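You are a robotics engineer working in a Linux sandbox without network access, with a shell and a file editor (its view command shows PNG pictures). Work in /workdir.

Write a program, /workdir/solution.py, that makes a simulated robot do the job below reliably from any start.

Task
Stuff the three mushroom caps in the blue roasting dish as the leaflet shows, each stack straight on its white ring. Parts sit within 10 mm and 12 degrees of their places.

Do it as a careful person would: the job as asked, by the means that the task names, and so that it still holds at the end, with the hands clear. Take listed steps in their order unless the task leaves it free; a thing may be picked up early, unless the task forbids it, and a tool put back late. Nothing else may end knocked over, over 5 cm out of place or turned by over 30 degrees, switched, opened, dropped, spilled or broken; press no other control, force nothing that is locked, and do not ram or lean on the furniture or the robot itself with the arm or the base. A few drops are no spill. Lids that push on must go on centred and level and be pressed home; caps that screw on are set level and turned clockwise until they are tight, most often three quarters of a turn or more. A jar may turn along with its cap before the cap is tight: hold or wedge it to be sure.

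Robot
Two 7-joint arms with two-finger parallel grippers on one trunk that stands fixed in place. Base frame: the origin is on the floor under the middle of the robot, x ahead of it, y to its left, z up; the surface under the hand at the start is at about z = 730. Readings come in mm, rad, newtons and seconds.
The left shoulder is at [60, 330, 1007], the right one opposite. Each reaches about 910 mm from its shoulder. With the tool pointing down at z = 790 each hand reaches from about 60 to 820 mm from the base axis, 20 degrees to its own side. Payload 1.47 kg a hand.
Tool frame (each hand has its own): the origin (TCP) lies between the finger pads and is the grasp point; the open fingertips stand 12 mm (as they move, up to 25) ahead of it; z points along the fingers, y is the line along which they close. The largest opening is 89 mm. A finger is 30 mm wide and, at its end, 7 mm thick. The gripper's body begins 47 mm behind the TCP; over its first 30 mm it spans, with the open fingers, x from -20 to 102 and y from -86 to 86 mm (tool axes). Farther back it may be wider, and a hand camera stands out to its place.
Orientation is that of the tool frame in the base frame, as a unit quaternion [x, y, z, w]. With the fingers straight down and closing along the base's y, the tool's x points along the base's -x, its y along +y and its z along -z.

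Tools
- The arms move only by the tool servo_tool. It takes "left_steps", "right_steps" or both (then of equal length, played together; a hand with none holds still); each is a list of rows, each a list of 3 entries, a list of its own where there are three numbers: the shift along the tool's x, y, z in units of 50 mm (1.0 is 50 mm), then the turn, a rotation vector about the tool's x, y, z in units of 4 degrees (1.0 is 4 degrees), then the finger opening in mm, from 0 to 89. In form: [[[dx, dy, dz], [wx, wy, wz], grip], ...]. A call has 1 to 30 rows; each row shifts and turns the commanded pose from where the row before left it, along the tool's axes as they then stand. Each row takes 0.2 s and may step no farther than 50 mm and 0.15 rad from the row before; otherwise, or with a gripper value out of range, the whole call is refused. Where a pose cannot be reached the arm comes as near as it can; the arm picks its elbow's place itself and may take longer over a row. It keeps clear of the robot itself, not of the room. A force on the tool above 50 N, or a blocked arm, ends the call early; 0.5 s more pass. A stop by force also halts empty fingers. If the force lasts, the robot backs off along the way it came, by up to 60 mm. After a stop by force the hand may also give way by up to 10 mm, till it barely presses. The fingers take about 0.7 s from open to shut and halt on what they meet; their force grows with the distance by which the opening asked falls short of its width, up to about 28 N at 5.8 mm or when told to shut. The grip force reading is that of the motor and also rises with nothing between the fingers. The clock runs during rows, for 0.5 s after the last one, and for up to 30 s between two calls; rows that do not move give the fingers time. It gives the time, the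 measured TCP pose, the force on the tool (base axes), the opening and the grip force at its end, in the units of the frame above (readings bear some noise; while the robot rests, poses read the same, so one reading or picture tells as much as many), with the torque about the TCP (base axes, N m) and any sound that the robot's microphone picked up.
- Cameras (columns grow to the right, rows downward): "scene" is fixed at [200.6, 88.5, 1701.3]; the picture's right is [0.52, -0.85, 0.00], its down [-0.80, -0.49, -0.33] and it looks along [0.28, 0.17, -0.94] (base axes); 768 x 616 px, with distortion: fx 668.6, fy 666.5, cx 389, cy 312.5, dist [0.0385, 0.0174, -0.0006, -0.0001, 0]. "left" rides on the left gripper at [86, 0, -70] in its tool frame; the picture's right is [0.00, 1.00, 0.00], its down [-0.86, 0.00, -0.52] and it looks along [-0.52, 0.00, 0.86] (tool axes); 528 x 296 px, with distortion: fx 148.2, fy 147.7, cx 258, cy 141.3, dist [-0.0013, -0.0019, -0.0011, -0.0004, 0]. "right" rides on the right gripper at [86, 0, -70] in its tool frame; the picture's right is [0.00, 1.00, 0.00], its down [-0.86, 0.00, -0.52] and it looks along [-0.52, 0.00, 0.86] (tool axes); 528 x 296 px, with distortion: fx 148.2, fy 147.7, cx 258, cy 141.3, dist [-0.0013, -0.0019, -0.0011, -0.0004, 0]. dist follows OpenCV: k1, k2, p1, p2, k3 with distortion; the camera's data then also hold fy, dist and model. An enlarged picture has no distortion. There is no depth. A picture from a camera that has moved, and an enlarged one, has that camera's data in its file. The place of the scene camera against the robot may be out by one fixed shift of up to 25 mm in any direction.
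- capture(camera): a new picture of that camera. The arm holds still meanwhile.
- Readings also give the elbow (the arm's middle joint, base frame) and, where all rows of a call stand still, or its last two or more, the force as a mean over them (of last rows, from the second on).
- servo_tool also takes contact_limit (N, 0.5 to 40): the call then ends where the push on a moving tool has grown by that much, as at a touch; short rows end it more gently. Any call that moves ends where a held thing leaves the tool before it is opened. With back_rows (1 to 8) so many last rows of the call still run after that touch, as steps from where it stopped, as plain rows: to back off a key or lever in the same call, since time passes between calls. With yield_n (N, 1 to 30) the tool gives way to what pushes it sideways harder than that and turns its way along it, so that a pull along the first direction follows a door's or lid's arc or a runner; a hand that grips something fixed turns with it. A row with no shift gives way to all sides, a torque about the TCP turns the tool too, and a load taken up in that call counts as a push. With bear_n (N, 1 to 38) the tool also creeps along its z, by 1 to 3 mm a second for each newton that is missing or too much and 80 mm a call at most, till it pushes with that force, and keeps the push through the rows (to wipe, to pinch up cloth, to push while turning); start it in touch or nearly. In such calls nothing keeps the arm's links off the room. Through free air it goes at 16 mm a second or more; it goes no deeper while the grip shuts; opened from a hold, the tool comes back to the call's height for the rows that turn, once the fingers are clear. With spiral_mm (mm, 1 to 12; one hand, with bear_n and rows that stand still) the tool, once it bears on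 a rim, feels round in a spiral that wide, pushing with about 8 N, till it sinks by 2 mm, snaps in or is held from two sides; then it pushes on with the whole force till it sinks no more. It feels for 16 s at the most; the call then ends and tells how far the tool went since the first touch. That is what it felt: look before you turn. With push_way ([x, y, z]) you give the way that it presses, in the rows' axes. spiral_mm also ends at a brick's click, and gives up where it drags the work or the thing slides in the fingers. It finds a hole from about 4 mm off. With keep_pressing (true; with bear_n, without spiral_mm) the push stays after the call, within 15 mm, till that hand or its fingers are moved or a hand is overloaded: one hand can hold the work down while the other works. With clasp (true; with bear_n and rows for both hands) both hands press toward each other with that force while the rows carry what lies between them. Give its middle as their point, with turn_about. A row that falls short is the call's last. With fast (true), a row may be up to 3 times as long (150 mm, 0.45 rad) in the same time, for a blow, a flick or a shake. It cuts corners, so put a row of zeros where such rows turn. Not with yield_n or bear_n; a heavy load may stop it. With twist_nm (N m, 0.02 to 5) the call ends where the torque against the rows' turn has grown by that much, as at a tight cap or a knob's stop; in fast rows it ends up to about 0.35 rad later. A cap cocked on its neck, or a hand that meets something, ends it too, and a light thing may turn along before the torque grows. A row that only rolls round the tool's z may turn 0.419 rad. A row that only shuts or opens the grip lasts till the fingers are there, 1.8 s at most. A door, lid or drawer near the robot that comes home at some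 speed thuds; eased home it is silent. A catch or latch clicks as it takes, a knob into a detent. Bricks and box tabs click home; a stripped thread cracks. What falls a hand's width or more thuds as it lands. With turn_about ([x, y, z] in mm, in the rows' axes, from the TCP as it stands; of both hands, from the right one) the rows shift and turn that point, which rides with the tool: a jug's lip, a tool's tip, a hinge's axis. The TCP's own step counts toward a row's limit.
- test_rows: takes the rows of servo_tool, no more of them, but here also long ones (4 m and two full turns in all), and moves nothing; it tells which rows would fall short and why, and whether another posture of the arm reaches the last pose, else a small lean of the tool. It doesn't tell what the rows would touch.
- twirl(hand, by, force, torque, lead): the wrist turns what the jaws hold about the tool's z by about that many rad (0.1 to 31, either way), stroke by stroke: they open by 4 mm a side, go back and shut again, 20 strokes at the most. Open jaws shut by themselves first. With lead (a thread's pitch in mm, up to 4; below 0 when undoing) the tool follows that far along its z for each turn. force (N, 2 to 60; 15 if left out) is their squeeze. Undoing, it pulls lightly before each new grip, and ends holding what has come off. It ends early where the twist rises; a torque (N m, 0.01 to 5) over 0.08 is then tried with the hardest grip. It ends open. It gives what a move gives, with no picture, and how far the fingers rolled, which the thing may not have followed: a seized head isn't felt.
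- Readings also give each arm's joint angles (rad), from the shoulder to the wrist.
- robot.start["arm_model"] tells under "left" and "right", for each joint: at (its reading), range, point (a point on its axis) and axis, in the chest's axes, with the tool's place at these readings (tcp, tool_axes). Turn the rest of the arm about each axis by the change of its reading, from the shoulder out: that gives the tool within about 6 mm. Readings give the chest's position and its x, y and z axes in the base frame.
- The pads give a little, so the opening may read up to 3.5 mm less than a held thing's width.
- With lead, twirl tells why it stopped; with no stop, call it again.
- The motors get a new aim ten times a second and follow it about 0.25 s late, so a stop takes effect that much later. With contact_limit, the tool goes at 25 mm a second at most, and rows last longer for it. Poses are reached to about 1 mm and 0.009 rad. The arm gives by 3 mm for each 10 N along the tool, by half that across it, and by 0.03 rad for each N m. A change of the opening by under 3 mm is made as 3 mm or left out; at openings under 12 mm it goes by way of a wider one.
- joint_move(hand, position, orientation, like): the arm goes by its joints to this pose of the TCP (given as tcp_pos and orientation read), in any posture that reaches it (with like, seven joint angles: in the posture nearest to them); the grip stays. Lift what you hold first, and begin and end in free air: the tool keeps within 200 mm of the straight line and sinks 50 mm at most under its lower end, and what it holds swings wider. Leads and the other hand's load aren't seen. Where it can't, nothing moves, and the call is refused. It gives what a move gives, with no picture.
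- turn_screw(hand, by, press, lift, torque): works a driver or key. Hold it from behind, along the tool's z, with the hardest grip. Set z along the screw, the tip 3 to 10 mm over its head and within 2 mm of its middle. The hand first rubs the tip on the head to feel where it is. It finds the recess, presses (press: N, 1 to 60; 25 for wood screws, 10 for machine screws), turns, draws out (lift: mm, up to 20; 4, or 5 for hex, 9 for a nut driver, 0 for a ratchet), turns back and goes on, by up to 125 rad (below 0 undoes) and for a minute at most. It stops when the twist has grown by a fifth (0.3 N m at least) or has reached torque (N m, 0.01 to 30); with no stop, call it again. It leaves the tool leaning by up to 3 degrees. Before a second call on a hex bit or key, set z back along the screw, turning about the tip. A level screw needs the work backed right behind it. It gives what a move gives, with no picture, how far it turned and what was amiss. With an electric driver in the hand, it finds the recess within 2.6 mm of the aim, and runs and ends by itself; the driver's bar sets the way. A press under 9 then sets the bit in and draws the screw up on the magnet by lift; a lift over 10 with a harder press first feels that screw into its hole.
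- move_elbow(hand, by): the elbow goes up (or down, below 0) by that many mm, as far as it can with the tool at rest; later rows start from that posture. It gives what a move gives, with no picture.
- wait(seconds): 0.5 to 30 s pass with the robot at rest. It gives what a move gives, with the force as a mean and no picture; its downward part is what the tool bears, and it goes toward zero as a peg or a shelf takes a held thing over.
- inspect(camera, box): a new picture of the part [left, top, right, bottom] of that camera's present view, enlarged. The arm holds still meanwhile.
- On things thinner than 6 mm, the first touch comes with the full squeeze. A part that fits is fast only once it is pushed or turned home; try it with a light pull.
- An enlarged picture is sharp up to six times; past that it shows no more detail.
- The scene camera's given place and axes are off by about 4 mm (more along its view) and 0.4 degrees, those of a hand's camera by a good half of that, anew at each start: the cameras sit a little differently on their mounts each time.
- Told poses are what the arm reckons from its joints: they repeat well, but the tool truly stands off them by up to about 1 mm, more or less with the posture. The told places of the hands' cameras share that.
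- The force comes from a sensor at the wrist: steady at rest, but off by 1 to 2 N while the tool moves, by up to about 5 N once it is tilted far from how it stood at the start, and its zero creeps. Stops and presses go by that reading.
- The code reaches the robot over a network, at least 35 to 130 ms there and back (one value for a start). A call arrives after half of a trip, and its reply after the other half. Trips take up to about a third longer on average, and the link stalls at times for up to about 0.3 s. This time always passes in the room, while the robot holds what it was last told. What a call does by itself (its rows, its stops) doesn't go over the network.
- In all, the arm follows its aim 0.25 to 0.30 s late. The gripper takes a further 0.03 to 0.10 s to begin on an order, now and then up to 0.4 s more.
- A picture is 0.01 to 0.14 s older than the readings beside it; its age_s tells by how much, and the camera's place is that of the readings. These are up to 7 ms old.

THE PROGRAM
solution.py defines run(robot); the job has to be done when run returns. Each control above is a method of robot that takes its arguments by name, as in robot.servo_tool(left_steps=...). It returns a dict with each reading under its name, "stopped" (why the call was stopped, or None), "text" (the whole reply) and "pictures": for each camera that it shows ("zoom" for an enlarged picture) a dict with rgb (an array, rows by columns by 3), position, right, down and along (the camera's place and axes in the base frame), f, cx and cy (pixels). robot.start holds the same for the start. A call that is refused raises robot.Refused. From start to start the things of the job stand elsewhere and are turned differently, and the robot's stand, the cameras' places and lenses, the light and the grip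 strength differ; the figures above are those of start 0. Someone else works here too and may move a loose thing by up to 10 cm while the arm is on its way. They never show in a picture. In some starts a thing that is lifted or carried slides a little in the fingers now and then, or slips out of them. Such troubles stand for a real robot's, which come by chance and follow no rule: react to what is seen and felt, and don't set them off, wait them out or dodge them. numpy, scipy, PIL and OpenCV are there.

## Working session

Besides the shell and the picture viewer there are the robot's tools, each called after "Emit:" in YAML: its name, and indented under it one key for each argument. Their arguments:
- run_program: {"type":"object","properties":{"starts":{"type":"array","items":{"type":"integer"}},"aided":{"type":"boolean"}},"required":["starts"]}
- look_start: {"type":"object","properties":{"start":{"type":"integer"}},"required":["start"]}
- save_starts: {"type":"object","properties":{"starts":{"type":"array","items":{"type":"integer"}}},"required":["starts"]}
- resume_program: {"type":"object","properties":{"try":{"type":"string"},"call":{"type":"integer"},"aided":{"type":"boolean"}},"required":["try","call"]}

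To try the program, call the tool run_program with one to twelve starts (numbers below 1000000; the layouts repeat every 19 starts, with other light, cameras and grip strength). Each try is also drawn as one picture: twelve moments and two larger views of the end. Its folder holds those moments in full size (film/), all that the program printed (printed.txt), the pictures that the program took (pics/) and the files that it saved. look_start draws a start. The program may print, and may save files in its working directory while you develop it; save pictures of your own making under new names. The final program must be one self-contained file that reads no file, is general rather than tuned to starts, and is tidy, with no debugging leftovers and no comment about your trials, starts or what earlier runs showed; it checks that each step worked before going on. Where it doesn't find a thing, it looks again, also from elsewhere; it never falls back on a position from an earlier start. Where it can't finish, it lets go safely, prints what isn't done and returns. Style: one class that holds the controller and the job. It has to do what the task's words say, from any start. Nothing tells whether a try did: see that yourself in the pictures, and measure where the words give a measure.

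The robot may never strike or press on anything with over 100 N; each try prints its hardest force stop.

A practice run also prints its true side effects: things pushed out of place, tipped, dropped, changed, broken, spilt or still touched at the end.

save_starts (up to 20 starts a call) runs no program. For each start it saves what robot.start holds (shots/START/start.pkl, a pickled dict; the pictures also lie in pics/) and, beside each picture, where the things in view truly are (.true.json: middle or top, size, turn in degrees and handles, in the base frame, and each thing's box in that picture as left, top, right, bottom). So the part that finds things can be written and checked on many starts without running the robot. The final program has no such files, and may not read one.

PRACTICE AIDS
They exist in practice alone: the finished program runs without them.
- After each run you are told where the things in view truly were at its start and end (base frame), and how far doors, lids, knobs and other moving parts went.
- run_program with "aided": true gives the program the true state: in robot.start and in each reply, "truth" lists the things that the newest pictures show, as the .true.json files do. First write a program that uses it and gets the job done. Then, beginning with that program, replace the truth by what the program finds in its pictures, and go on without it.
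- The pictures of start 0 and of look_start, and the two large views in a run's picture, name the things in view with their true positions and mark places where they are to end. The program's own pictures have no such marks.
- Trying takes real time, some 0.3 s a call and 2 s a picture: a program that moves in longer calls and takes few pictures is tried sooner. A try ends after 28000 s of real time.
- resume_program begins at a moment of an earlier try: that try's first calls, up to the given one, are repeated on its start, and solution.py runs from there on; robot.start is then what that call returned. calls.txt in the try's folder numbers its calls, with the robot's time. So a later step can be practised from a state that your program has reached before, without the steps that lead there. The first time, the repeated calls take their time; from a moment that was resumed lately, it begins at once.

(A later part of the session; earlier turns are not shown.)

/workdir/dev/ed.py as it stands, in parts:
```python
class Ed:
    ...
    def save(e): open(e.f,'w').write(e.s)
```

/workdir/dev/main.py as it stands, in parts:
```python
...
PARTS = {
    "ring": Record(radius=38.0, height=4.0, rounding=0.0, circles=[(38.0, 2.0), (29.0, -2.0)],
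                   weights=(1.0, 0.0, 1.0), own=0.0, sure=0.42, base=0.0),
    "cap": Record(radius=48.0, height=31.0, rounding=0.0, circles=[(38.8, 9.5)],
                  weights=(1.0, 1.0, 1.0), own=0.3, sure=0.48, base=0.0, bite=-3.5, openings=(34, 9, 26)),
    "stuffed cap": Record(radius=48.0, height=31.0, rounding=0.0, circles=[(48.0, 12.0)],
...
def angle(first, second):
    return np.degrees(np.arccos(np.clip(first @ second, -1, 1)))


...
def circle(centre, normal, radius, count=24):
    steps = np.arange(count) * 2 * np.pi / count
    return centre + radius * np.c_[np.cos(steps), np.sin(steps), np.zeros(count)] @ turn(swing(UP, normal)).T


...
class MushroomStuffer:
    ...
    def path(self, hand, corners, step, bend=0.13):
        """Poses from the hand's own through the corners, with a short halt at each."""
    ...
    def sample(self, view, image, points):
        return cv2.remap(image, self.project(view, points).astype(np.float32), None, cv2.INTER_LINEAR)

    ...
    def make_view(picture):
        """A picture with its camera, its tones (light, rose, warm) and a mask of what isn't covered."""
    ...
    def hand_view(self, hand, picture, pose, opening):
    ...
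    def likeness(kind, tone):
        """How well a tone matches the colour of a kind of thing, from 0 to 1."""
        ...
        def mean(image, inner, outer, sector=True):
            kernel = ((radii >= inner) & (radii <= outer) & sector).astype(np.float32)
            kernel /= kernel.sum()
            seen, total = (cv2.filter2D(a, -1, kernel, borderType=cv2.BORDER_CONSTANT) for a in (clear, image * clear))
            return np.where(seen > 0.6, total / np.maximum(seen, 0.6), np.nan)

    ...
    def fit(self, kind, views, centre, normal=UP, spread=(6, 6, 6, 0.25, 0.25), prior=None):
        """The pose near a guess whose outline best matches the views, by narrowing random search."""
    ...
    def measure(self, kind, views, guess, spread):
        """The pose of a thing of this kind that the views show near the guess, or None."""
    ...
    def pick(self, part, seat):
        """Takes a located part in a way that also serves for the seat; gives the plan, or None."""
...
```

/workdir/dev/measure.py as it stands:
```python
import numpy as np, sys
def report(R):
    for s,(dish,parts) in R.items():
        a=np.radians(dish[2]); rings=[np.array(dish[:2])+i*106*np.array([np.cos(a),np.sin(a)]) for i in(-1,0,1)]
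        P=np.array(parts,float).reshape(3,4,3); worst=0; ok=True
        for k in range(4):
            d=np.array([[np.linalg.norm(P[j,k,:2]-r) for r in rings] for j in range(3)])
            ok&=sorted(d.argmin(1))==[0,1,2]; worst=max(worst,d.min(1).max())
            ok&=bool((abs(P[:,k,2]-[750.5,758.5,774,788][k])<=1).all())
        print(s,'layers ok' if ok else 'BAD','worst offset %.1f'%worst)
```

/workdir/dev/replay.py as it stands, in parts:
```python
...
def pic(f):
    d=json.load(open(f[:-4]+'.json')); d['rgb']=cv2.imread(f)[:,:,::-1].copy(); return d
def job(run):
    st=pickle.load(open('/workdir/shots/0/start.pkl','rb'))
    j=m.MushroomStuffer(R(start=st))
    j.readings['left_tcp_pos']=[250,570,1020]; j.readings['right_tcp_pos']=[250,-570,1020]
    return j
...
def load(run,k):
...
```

```bash
cd /workdir; md5sum solution.py dev/main.py runs/039_start314/solution.py; python3 - <<'E'
import sys; sys.path.insert(0,'dev')
from measure import report
report({
314:((664,72,-91),[664,180,750,663,-31,758,665,182,774,665,180,788,664,71,750,664,71,758,662,71,774,663,72,788,663,-31,750,663,181,758,662,-31,774,663,-32,788]),
315:((686,57,-87),[683,166,751,693,-50,758,680,164,774,680,163,788,688,59,751,682,165,759,686,57,774,691,-49,788,693,-49,750,688,60,759,690,-49,774,686,58,788]),
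316:((575,124,-91),[576,16,750,577,122,759,576,232,774,578,232,788,575,231,750,574,232,758,574,124,774,575,123,788,577,121,751,575,15,758,574,17,774,573,19,788]),
317:((634,51,-95),[636,51,750,646,154,759,644,155,774,643,155,788,645,154,751,636,49,758,636,49,774,625,-53,788,625,-53,750,626,-54,758,628,-52,774,636,50,788]),
318:((694,62,-91),[699,169,751,700,168,759,697,168,774,698,168,788,696,63,750,693,-44,758,695,64,774,694,63,788,693,-43,750,694,64,758,692,-44,774,691,-44,788]),
319:((623,77,-90),[623,186,751,625,-26,758,624,76,774,624,183,788,625,79,751,623,185,759,625,-29,774,623,-29,788,626,-29,750,625,79,759,625,185,774,624,76,788]),
320:((583,59,-88),[581,163,750,583,58,758,578,161,774,578,161,788,585,58,750,579,160,758,581,57,774,586,-48,788,588,-48,750,588,-48,758,588,-48,774,581,57,788]),
321:((523,178,-94),[523,178,750,533,284,758,532,286,774,532,284,788,532,284,750,515,70,758,514,71,774,514,71,788,515,69,750,522,178,758,522,177,774,521,176,788]),
322:((700,120,-92),[700,13,751,703,226,758,703,120,774,704,229,788,703,225,750,701,13,759,703,227,774,700,122,788,703,120,751,703,121,758,700,14,774,698,14,788]),
323:((638,213,-93),[645,321,750,644,320,758,643,319,774,637,214,788,635,105,751,636,105,759,640,216,774,633,105,788,639,214,750,639,214,758,635,106,774,642,319,788]),
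})
E
for r in runs/039_*; do echo $r surveys $(( $(ls $r/pics/*_scene.png | wc -l) - 1 )) printed: $(cat $r/printed.txt); done
python3 - <<'E'
import glob,os
from PIL import Image, ImageDraw
num=lambda f:int(os.path.basename(f).split('_')[0])
runs=sorted(glob.glob('runs/037_*')+glob.glob('runs/039_*'))
W=Image.new('RGB',(5*384,4*308))
for i,r in enumerate(runs):
    f=sorted(glob.glob(r+'/film/*.png'),key=num)[-1]
    m=Image.open(f).convert('RGB').resize((384,308),Image.LANCZOS); ImageDraw.Draw(m).text((5,5),r[-3:],fill=(255,255,0)); W.paste(m,((i%5)*384,(i//5)*308))
W.save('/tmp/ends.png')
# hand pictures just before each repeated survey
tiles=[]
for r in runs:
    if r.endswith('307'): pick=lambda k:k==5
    else: pick=lambda k:True
    fs=sorted(glob.glob(r+'/pics/*.png'),key=num)
    sc=[i for i,f in enumerate(fs) if 'scene' in f][1:]
    for k,i in enumerate(sc):
        if k and pick(k): tiles.append([(r[-3:],f) for f in fs[i-5:i]])
print(len(tiles))
for part in range(0,len(tiles),7):
    T=tiles[part:part+7]; W=Image.new('RGB',(5*352,len(T)*198))
    for j,row in enumerate(T):
        for i,(s,f) in enumerate(row):
            m=Image.open(f).convert('RGB'); m.thumbnail((352,198)); ImageDraw.Draw(m).text((5,5),s+' '+os.path.basename(f)[:-4],fill=(255,255,0)); W.paste(m,(i*352,j*198))
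    W.save(f'/tmp/before{part//7}.png')
E
```

```text
0f01976a1307d32346470586c3ad2aa8  solution.py
0f01976a1307d32346470586c3ad2aa8  dev/main.py
0f01976a1307d32346470586c3ad2aa8  runs/039_start314/solution.py
314 layers ok worst offset 4.1
315 layers ok worst offset 4.0
316 layers ok worst offset 3.6
317 layers ok worst offset 4.2
318 layers ok worst offset 4.2
319 layers ok worst offset 3.6
320 layers ok worst offset 4.9
321 layers ok worst offset 3.3
322 layers ok worst offset 4.8
323 layers ok worst offset 4.1
runs/039_start314 surveys 1 printed:
runs/039_start315 surveys 1 printed:
runs/039_start316 surveys 2 printed:
runs/039_start317 surveys 3 printed:
runs/039_start318 surveys 2 printed:
runs/039_start319 surveys 9 printed:
runs/039_start320 surveys 1 printed:
runs/039_start321 surveys 1 printed:
runs/039_start322 surveys 1 printed:
runs/039_start323 surveys 1 printed:
18
```

View /tmp/ends.png

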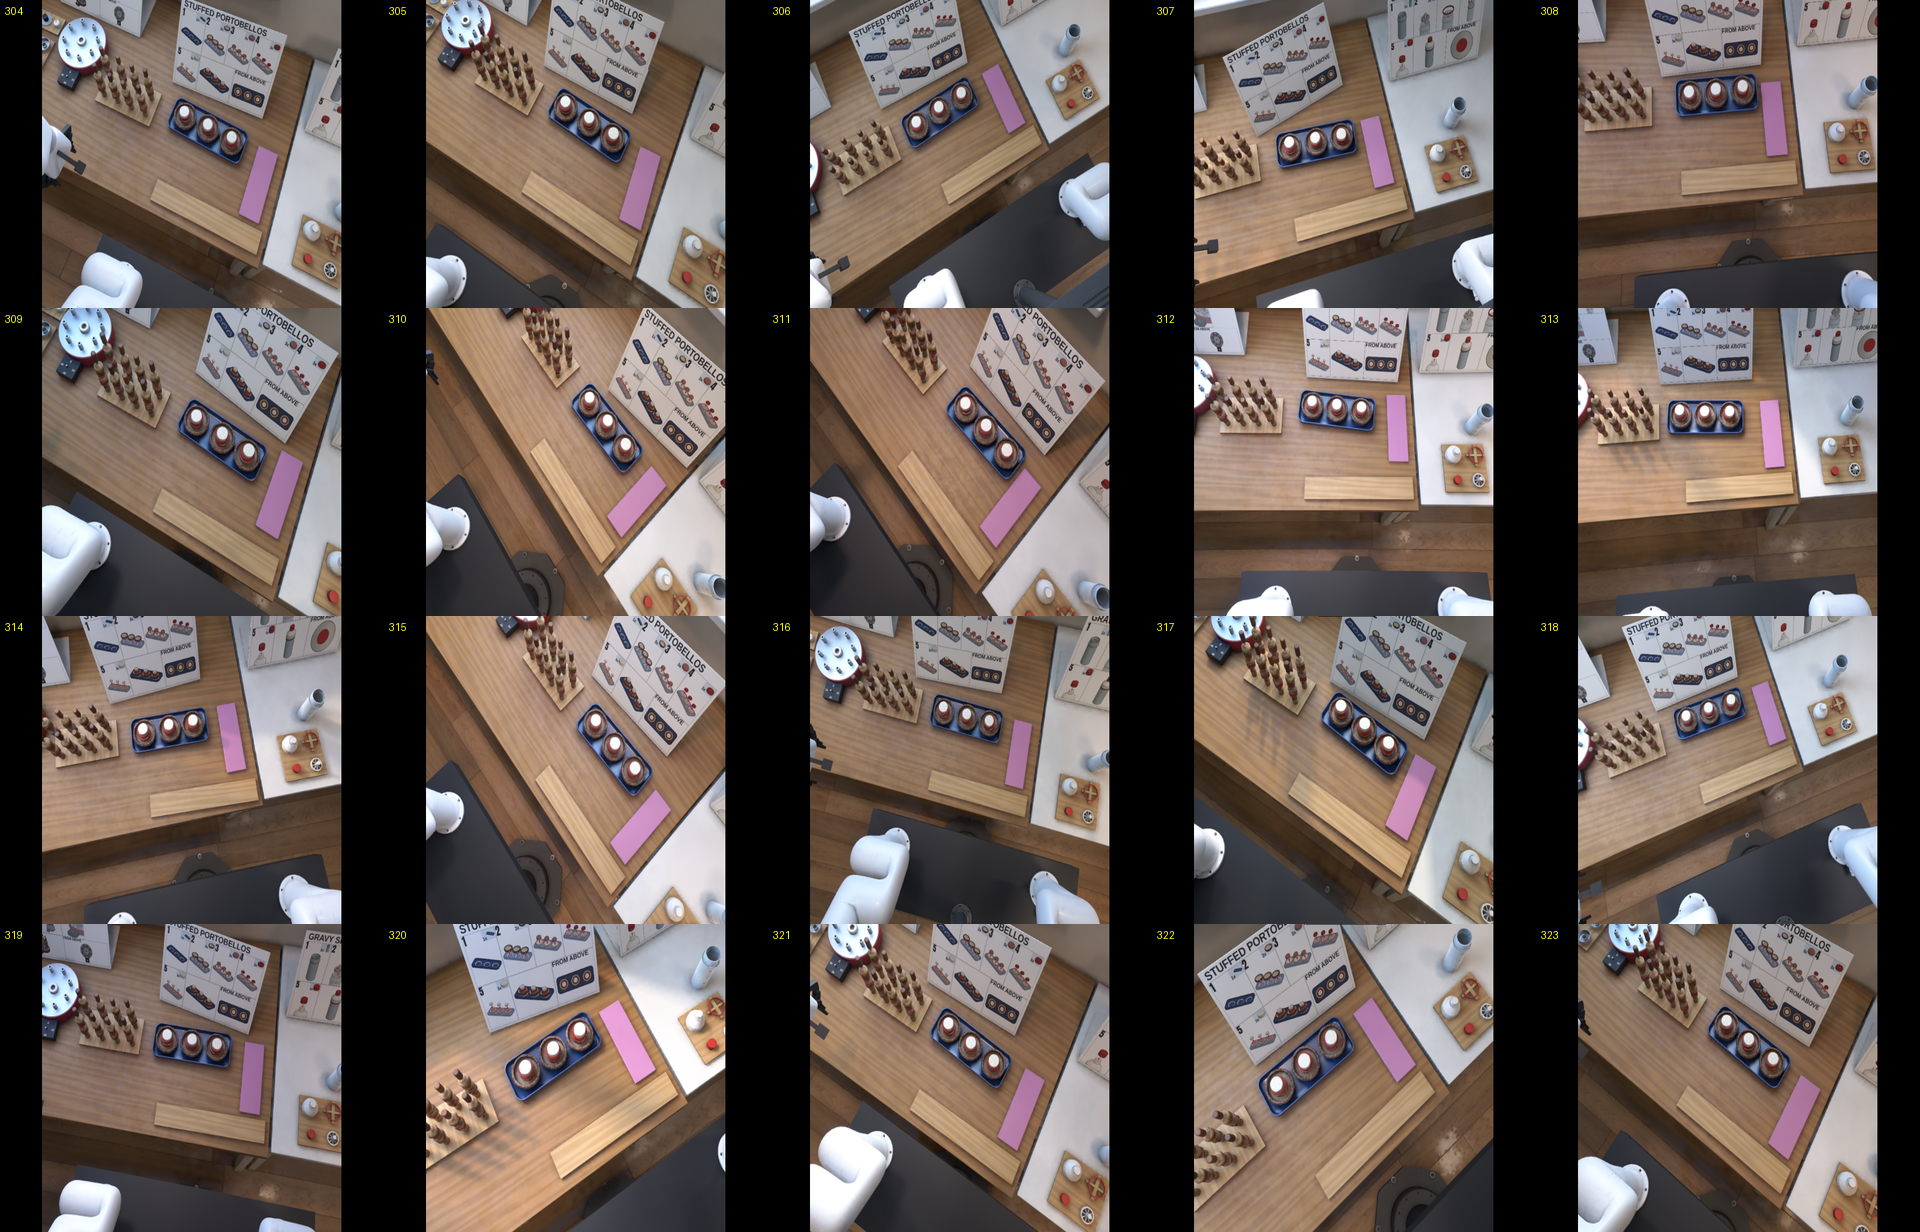

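View /tmp/before0.png

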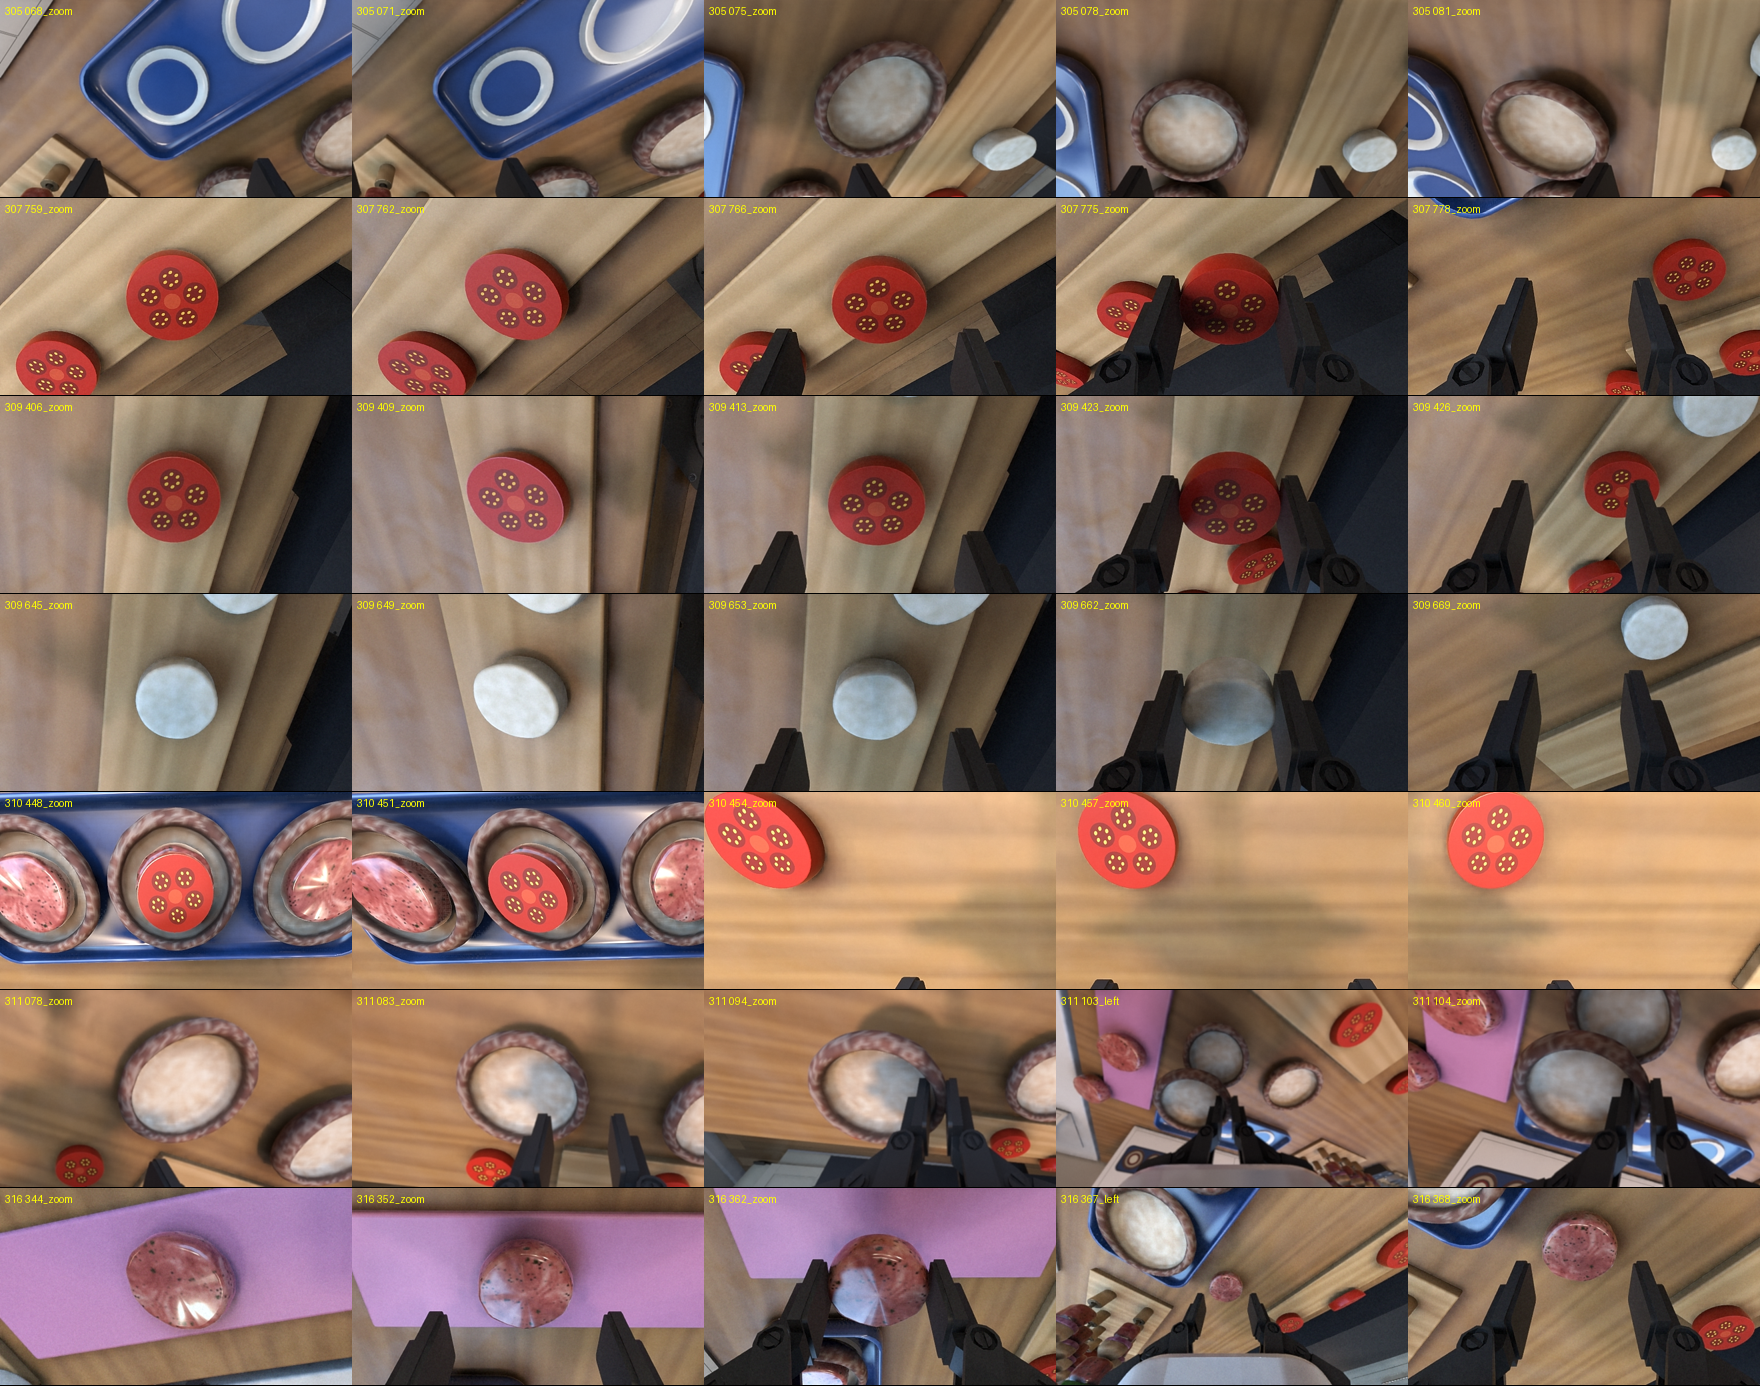

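View /tmp/before1.png

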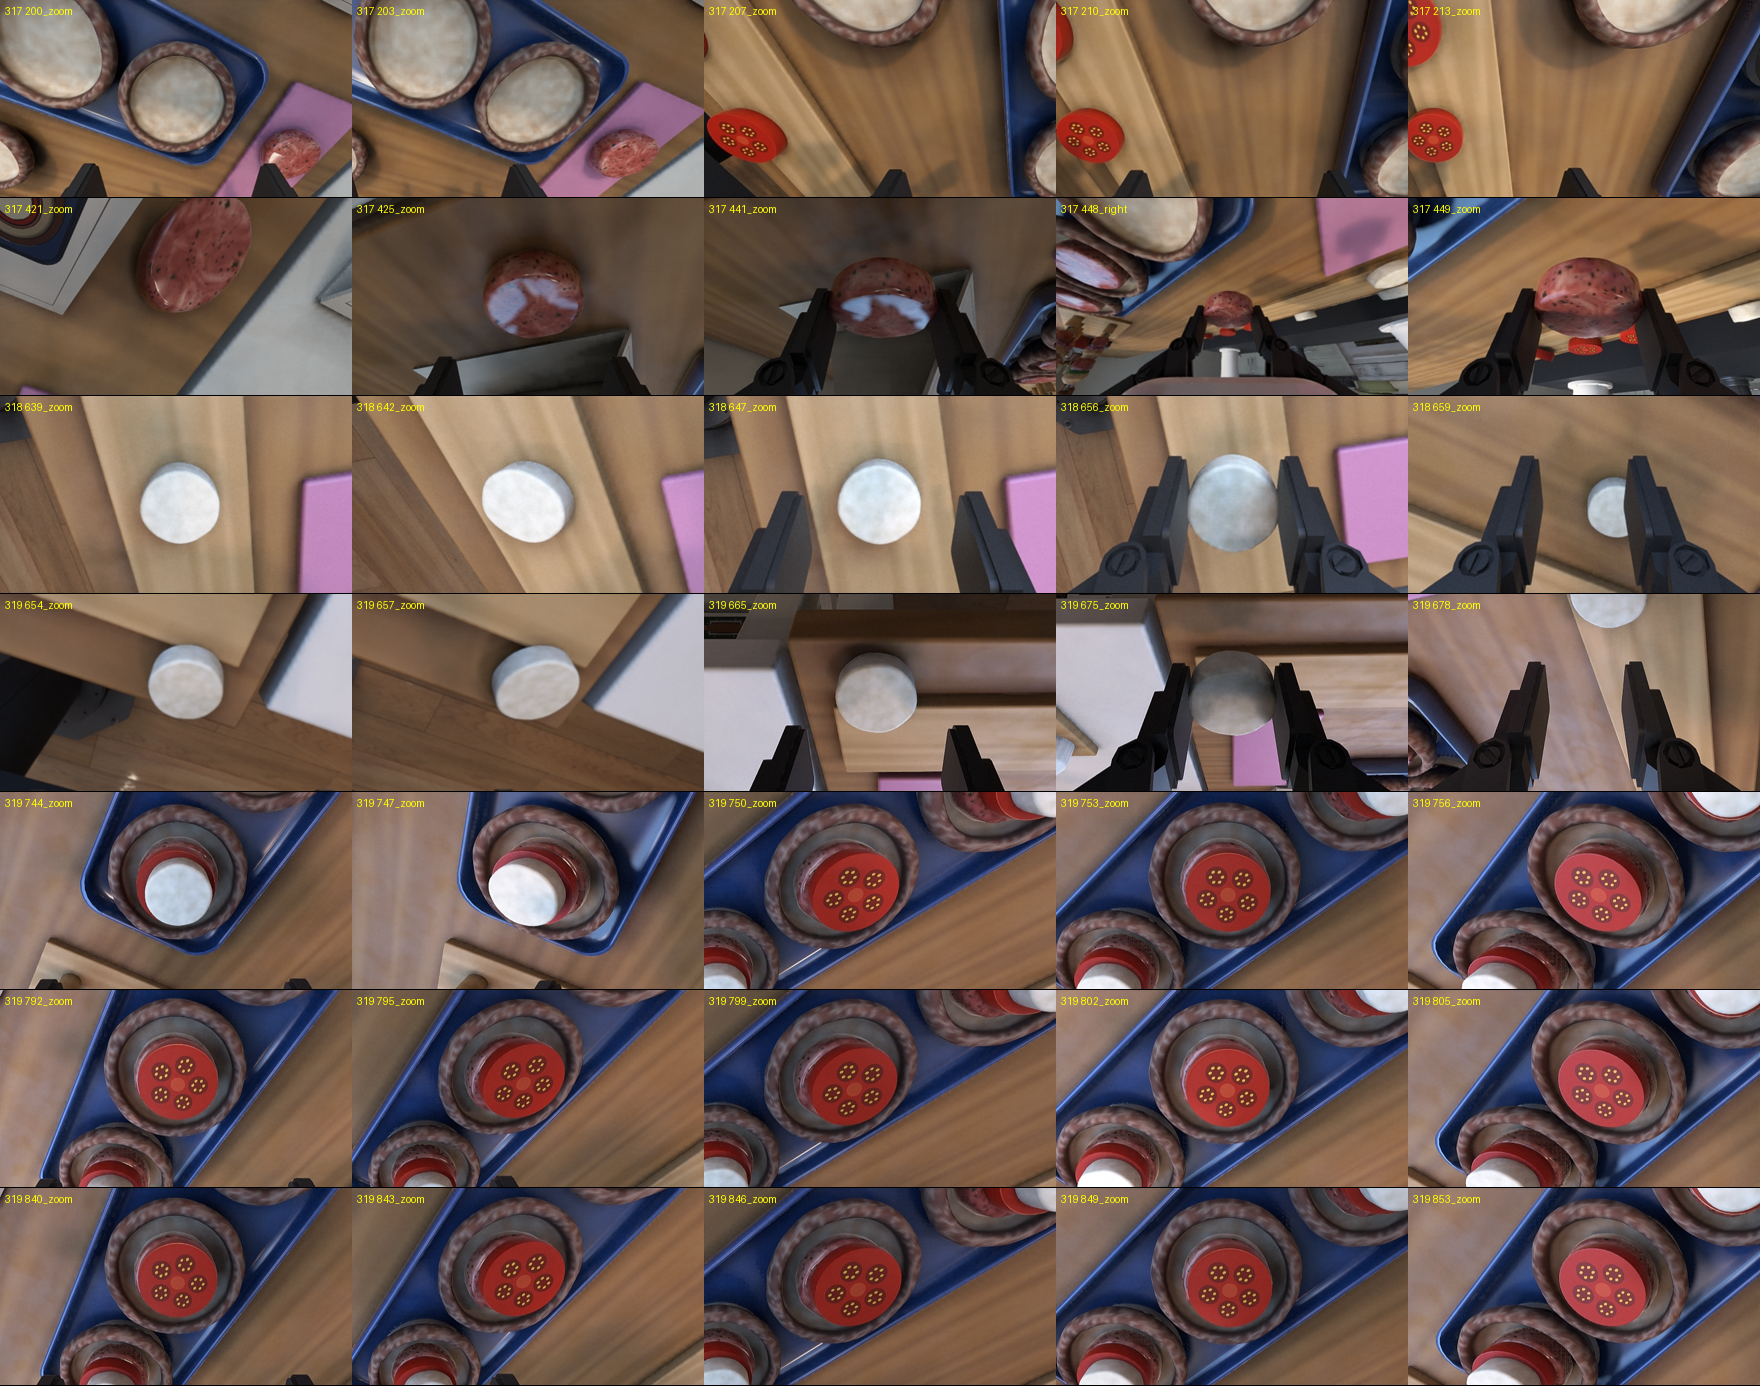

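View /tmp/before2.png

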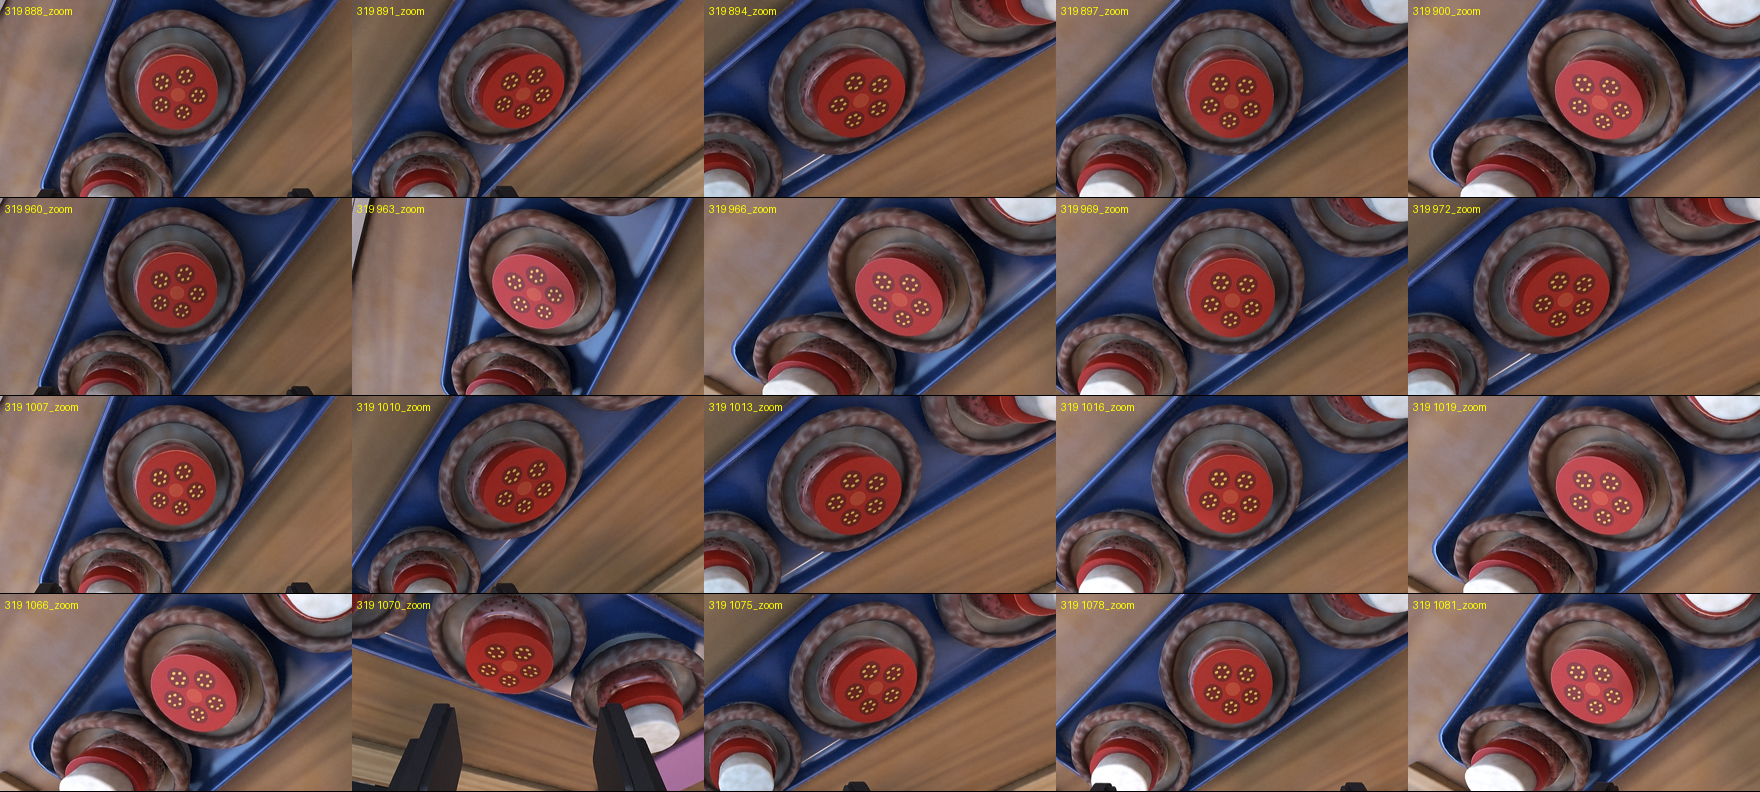

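```bash
cd /workdir/dev; cat replay.py | head -50; cat ../runs/039_start319/pics/750_zoom.json | head -c 900; echo; ls ../runs/039_start319/pics/*.png | xargs -n1 basename | sort -n | awk -F_ '$1>=678' | sed 's/.png//' | tr '\n' ' '; ls ../runs/0[23]*/fits.pkl | wc -l
```

```text
import sys,json,glob,os,re,pickle;sys.path.insert(0,'/workdir/dev')
import numpy as np,cv2, main as m
from types import SimpleNamespace as R
from scipy.spatial.transform import Rotation
np.set_printoptions(precision=1,suppress=True,linewidth=200)
def pic(f):
    d=json.load(open(f[:-4]+'.json')); d['rgb']=cv2.imread(f)[:,:,::-1].copy(); return d
def job(run):
    st=pickle.load(open('/workdir/shots/0/start.pkl','rb'))
    j=m.MushroomStuffer(R(start=st))
    j.readings['left_tcp_pos']=[250,570,1020]; j.readings['right_tcp_pos']=[250,-570,1020]
    return j
def surveys(run):
    F=sorted(glob.glob(f'/workdir/runs/{run}/pics/*.png'),key=lambda f:int(os.path.basename(f).split('_')[0]))
    out=[]
    for i,f in enumerate(F):
        if f.endswith('scene.png') and not os.path.basename(f).startswith('000'):
            out.append(F[i:i+11])
    return out
def load(run,k):
    j=job(run); S=surveys(run)[k]; views=[]; clouds=[]
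    for hand in ('right','left'):
        P=[]
        for f in S[1:]:
            if f.endswith(hand+'.png'):
                p=pic(f); A=np.array([p[x] for x in('right','down','along')]); mt=j.mounts[hand]
                u,_,v=np.linalg.svd(A.T@mt.axes); axes=u@v
                pos=np.array(p['position'])-axes@np.array([86,0,-70.])
                P.append((p,(pos,axes),88.8))
        E=[j.mount_error(j.hand_view(hand,*p)) for p in P]; j.mount_errors[hand]=np.median(E,0)
        seen=[j.hand_view(hand,*p) for p in P]; views+=seen
        clouds+=[j.stereo(*pair) for pair in zip(seen[::2],seen[1::2])]
    r=j.find_dish([j.make_view(pic(S[0]))],(200,-600),(1050,800),5.0)
    j.dish=j.find_dish(views,r.centre[:2]-400,r.centre[:2]+400,3.0)
    for seat,i in zip(j.seats,(-1,0,1)): j.shift_seat(seat,j.dish.centre+i*105*j.dish.along)
    j.map_tall_things(clouds); F=j.spot_parts(views); j.sort_parts(F)
    return j,views,clouds,F
def show(j):
    H=np.maximum(j.height_maps()[0][0],j.tall[0])
    return cv2.applyColorMap(((H-725)/250*255).clip(0,255).astype(np.uint8),cv2.COLORMAP_TURBO)[::-1,::-1][20:500,80:780].copy()
{"position": [738.6, 96.6, 957.0], "right": [-0.6397, -0.7686, 0.0067], "down": [-0.6579, 0.5521, 0.5121], "along": [-0.3973, 0.3232, -0.8589], "f": 478.3, "cx": 10.7, "cy": 221.6, "age_s": 0.029}
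678_zoom 687_scene 689_right 691_right 693_right 695_right 701_left 703_left 705_left 707_left 709_left 711_left 719_zoom 722_zoom 725_zoom 732_zoom 735_zoom 738_zoom 741_zoom 744_zoom 747_zoom 750_zoom 753_zoom 756_zoom 762_scene 764_right 766_right 768_right 770_right 776_left 778_left 780_left 782_left 784_left 786_left 789_zoom 792_zoom 795_zoom 799_zoom 802_zoom 805_zoom 810_scene 812_right 814_right 816_right 818_right 824_left 826_left 828_left 830_left 832_left 834_left 837_zoom 840_zoom 843_zoom 846_zoom 849_zoom 853_zoom 858_scene 860_right 862_right 864_right 866_right 872_left 874_left 876_left 878_left 880_left 882_left 885_zoom 888_zoom 891_zoom 894_zoom 897_zoom 900_zoom 906_scene 908_right 910_right 912_right 914_right 920_left 922_left 924_left 926_left 928_left 930_left 933_zoom 936_zoom 939_zoom 942_zoom 945_zoom 948_zoom 953_zoom 957_zoom 960_zoom 963_zoom 966_zoom 969_zoom 972_zoom 977_scene 979_right 981_right 983_right 985_right 991_left 993_left 995_left 997_left 999_left 1001_left 1004_zoom 1007_zoom 1010_zoom 1013_zoom 1016_zoom 1019_zoom 1024_scene 1026_right 1028_right 1030_right 1032_right 1038_left 1040_left 1042_left 1044_left 1046_left 1048_left 1051_zoom 1054_zoom 1057_zoom 1060_zoom 1063_zoom 1066_zoom 1070_zoom 1075_zoom 1078_zoom 1081_zoom 1086_scene 1088_right 1090_right 1092_right 1094_right 1100_left 1102_left 1104_left 1106_left 1108_left 1110_left 1117_zoom 1120_zoom 1123_zoom 1127_zoom 1137_zoom 1140_right 1141_zoom 1156_zoom 1159_zoom 1162_zoom 1169_zoom 1172_zoom 1175_zoom 1182_zoom 1186_zoom 1189_zoom 1192_zoom 1195_zoom 1198_zoom 88
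```

```bash
cd /workdir/dev; cat > t319.py <<'E'
from replay import *
run='039_start319'
def zoom(j,n,hand):
    p=pic(f'/workdir/runs/{run}/pics/{n}_zoom.png'); A=np.array([p[x] for x in('right','down','along')])
    u,_,v=np.linalg.svd(A.T@j.mounts[hand].axes); axes=u@v
    return j.hand_view(hand,p,(np.array(p['position'])-axes@np.array([86,0,-70.]),axes),88.8)
if __name__=='__main__':
    j,views,clouds,F=load(run,2); print(j.mount_errors)
    print([(f.kind,f.centre.round(),round(float(f.score),2)) for f in F[:8]])
    for ns in ((719,722,725),(750,753,756),(789,792,795),(799,802,805),(837,840,843),(885,888,891),(1004,1007,1010),(1051,1054,1057),(1060,1063,1066),(1075,1078,1081)):
        for hand in ('left',):
            V=[zoom(j,n,hand) for n in ns]
            for kind,z in (('cheese',788),('tomato',774)):
                f=j.measure(kind,V,np.array([624,77,z*1.]),(5,5,3,.05,.05)); g=j.fit(kind,V,np.array([624,77,z*1.]),spread=(5,5,3,.05,.05))
                print(ns,hand,kind,'q %.2f'%g.quality,g.centre,'tilt %.0f'%m.angle(g.normal,m.UP),'->',None if f is None else ('%.2f'%f.quality,f.centre))
E
python3 t319.py
```

```text
{'left': array([ 1.2,  1.2, -2.8]), 'right': array([ 0.7, -1.2, -4.7])}
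[('cheese', array([ 380., -136.,  747.]), 0.91), ('tomato', array([624., 186., 746.]), 0.65), ('tomato', array([624.,  78., 746.]), 0.63), ('tomato', array([624., -26., 746.]), 0.59), ('tomato', array([624., 490., 746.]), 0.39), ('patty', array([882.,  68., 746.]), 0.34), ('cheese', array([654., 184., 747.]), 0.31), ('patty', array([702., 484., 746.]), 0.31)]
(719, 722, 725) left cheese q 0.66 [623.   72.7 776. ] tilt 31 -> ('0.66', array([623. ,  72.7, 776. ]))
(719, 722, 725) left tomato q 0.84 [626.2  76.2 775.6] tilt 25 -> ('0.84', array([626.2,  76.2, 775.6]))
(750, 753, 756) left cheese q 0.50 [630.5  68.8 799.2] tilt 20 -> None
(750, 753, 756) left tomato q 0.87 [624.8  75.6 777.1] tilt 1 -> ('0.87', array([624.8,  75.6, 777.1]))
(789, 792, 795) left cheese q 0.49 [627.9  68.8 797.7] tilt 5 -> ('0.53', array([630. ,  67.2, 802.7]))
(789, 792, 795) left tomato q 0.84 [625.   75.3 777.4] tilt 1 -> ('0.84', array([625. ,  75.3, 777.4]))
(799, 802, 805) left cheese q 0.49 [631.3  68.8 799.6] tilt 13 -> None
(799, 802, 805) left tomato q 0.86 [624.7  75.5 776.7] tilt 2 -> ('0.86', array([624.7,  75.5, 776.7]))
(837, 840, 843) left cheese q 0.53 [630.4  68.1 800.4] tilt 13 -> ('0.54', array([630.2,  67.9, 800.8]))
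(837, 840, 843) left tomato q 0.86 [625.1  76.2 777.2] tilt 1 -> ('0.86', array([625.1,  76.2, 777.2]))
(885, 888, 891) left cheese q 0.54 [629.8  67.3 802.9] tilt 18 -> ('0.54', array([629.8,  67.3, 802.9]))
(885, 888, 891) left tomato q 0.85 [624.9  75.5 777.5] tilt 1 -> ('0.85', array([624.9,  75.5, 777.5]))
(1004, 1007, 1010) left cheese q 0.51 [629.8  70.2 798.5] tilt 9 -> ('0.53', array([629.6,  67.5, 801.8]))
(1004, 1007, 1010) left tomato q 0.85 [624.9  75.6 777.3] tilt 1 -> ('0.85', array([624.9,  75.6, 777.3]))
(1051, 1054, 1057) left cheese q 0.51 [624.3  69.3 788.9] tilt 3 -> ('0.54', array([630.1,  66.9, 804.1]))
(1051, 1054, 1057) left tomato q 0.84 [624.8  75.7 777.1] tilt 1 -> ('0.84', array([624.8,  75.7, 777.1]))
(1060, 1063, 1066) left cheese q 0.51 [631.3  68.5 799.8] tilt 22 -> None
(1060, 1063, 1066) left tomato q 0.86 [625.   75.5 777.6] tilt 2 -> ('0.86', array([625. ,  75.5, 777.6]))
(1075, 1078, 1081) left cheese q 0.50 [630.   69.6 797.8] tilt 23 -> None
(1075, 1078, 1081) left tomato q 0.85 [624.9  75.7 777.7] tilt 3 -> ('0.85', array([624.9,  75.7, 777.7]))
```

```bash
cd /workdir/dev; cat > faces.py <<'E'
import sys,glob,pickle;sys.path.insert(0,'/workdir/dev')
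import numpy as np,cv2, main as m
from replay import job
NAMES={'cap':'mushroom cap','patty':'lamb patty','tomato':'tomato slice','cheese':'goat cheese round'}
j=job(None); out=[]
for f in sorted(glob.glob('/workdir/runs/0[23]*/fits.pkl')):
    try: D=pickle.load(open(f,'rb'))
    except Exception as e: print(f,e); continue
    for d in D:
        r=d['result']
        if d['kind'] not in NAMES or len(d['views'])<2 or not d['truth'] or not r.sure: continue
        T=[np.linalg.norm(np.array(t['centre'])-r.centre) for t in d['truth'] if t['name']==NAMES[d['kind']]]
        S=m.PARTS[d['kind']]; pts=np.concatenate([m.circle(r.centre+r.normal*S.height/2*(d['kind']!='cap'),r.normal,k*S.radius) for k in (.3,.6)])[None]
        reds=[];tones=[]
        for w in d['views']:
            rgb=cv2.imdecode(w['jpg'],1); v=j.make_view(dict(rgb=rgb,position=w['position'],right=w['axes'][0],down=w['axes'][1],along=w['axes'][2],f=w['fx'],fy=w['fy'],cx=w['cx'],cy=w['cy'],dist=w['dist']))
            v.clear=np.unpackbits(w['clear'])[:rgb.shape[0]*rgb.shape[1]].reshape(rgb.shape[:2]).astype(np.float32)
            t=j.sample(v,v.tone,pts)[0]; c=j.sample(v,v.clear,pts)[0]>.5; tones.append(t[c])
        t=np.concatenate(tones)
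        if len(t)==0: t=np.zeros((1,3))
        out.append(dict(run=f.split('/')[3],n=d['n'],who=d['who'],kind=d['kind'],q=r.quality,err=min(T+[999]),dz=r.centre[2]-d['centre'][2],red=j.likeness('patty',t).mean(),white=j.likeness('cheese',t).mean(),redness=np.median((t[:,1]+t[:,2])/2),seen=len(t)))
pickle.dump(out,open('faces.pkl','wb')); print(len(out))
E
time python3 faces.py; python3 - <<'E'
import pickle,numpy as np
O=pickle.load(open('/workdir/dev/faces.pkl','rb'))
for k in ('cap','patty','tomato','cheese'):
    G=[o for o in O if o['kind']==k and o['err']<7]; B=[o for o in O if o['kind']==k and o['err']>=7]
    for key in ('q','red','redness'): print(k,'true',len(G),key,np.quantile([o[key] for o in G],[0,.01,.5,.99,1]).round(2))
    print('  false',len(B))
    for o in sorted(B,key=lambda o:-o['err'])[:14]: print('    ',o['run'],o['n'],o['who'],'q %.2f err %.0f dz %.0f red %.2f redness %.2f'%(o['q'],o['err'],o['dz'],o['red'],o['redness']))
E
```

```text
3033
cap true 769 q [0.49 0.64 0.71 0.79 0.8 ]
cap true 769 red [0.   0.   0.   0.   0.01]
cap true 769 redness [-0.11 -0.07  0.04  0.11  0.12]
  false 329
     021_start147 68 read_seat q 0.77 err 197 dz -20 red 0.00 redness -0.10
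     021_start147 68 read_seat q 0.78 err 197 dz 0 red 0.00 redness -0.10
     027_start223 68 read_seat q 0.79 err 196 dz -0 red 0.00 redness -0.22
     027_start223 68 read_seat q 0.78 err 196 dz -21 red 0.00 redness -0.21
     025_start223 68 read_seat q 0.78 err 195 dz -6 red 0.00 redness -0.23
     020_start128 68 read_seat q 0.81 err 195 dz -1 red 0.00 redness -0.21
     025_start223 68 read_seat q 0.53 err 195 dz -15 red 0.00 redness -0.14
     028_start204 68 read_seat q 0.75 err 195 dz -23 red 0.00 redness -0.28
     020_start128 68 read_seat q 0.74 err 194 dz -20 red 0.00 redness -0.21
     027_start204 68 read_seat q 0.69 err 194 dz -20 red 0.00 redness -0.28
     025_start204 68 read_seat q 0.76 err 194 dz -22 red 0.00 redness -0.28
     024_start204 68 read_seat q 0.73 err 193 dz -22 red 0.00 redness -0.28
     033_start280 72 read_seat q 0.53 err 192 dz -19 red 0.00 redness -0.20
     031_start254 60 read_seat q 0.79 err 187 dz -1 red 0.00 redness -0.24
patty true 683 q [0.45 0.54 0.64 0.72 0.73]
patty true 683 red [0.32 0.49 0.86 0.99 0.99]
patty true 683 redness [0.12 0.32 0.5  0.6  0.65]
  false 6
     028_start220 301 read_seat q 0.45 err 266 dz 11 red 0.00 redness 0.15
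     024_start205 813 read_seat q 0.43 err 24 dz 4 red 0.72 redness 0.60
     024_start205 360 read_seat q 0.62 err 23 dz 1 red 0.48 redness 0.29
     024_start204 404 read_seat q 0.62 err 21 dz -0 red 0.42 redness 0.26
     024_start204 340 read_seat q 0.60 err 19 dz 1 red 0.35 redness 0.26
     024_start205 868 read_seat q 0.53 err 12 dz 11 red 0.19 redness 0.02
tomato true 525 q [0.75 0.79 0.95 1.11 1.11]
tomato true 525 red [0.75 0.77 0.84 0.9  0.91]
tomato true 525 redness [0.69 0.72 0.91 1.2  1.25]
  false 1
     024_start205 474 read_seat q 0.87 err 25 dz 1 red 0.58 redness 0.50
cheese true 720 q [0.63 0.68 0.93 1.01 1.02]
cheese true 720 red [0. 0. 0. 0. 0.]
cheese true 720 redness [-0.16 -0.14 -0.01  0.05  0.06]
  false 0
real	1m16.999s
user	1m5.242s
sys	0m2.546s
```

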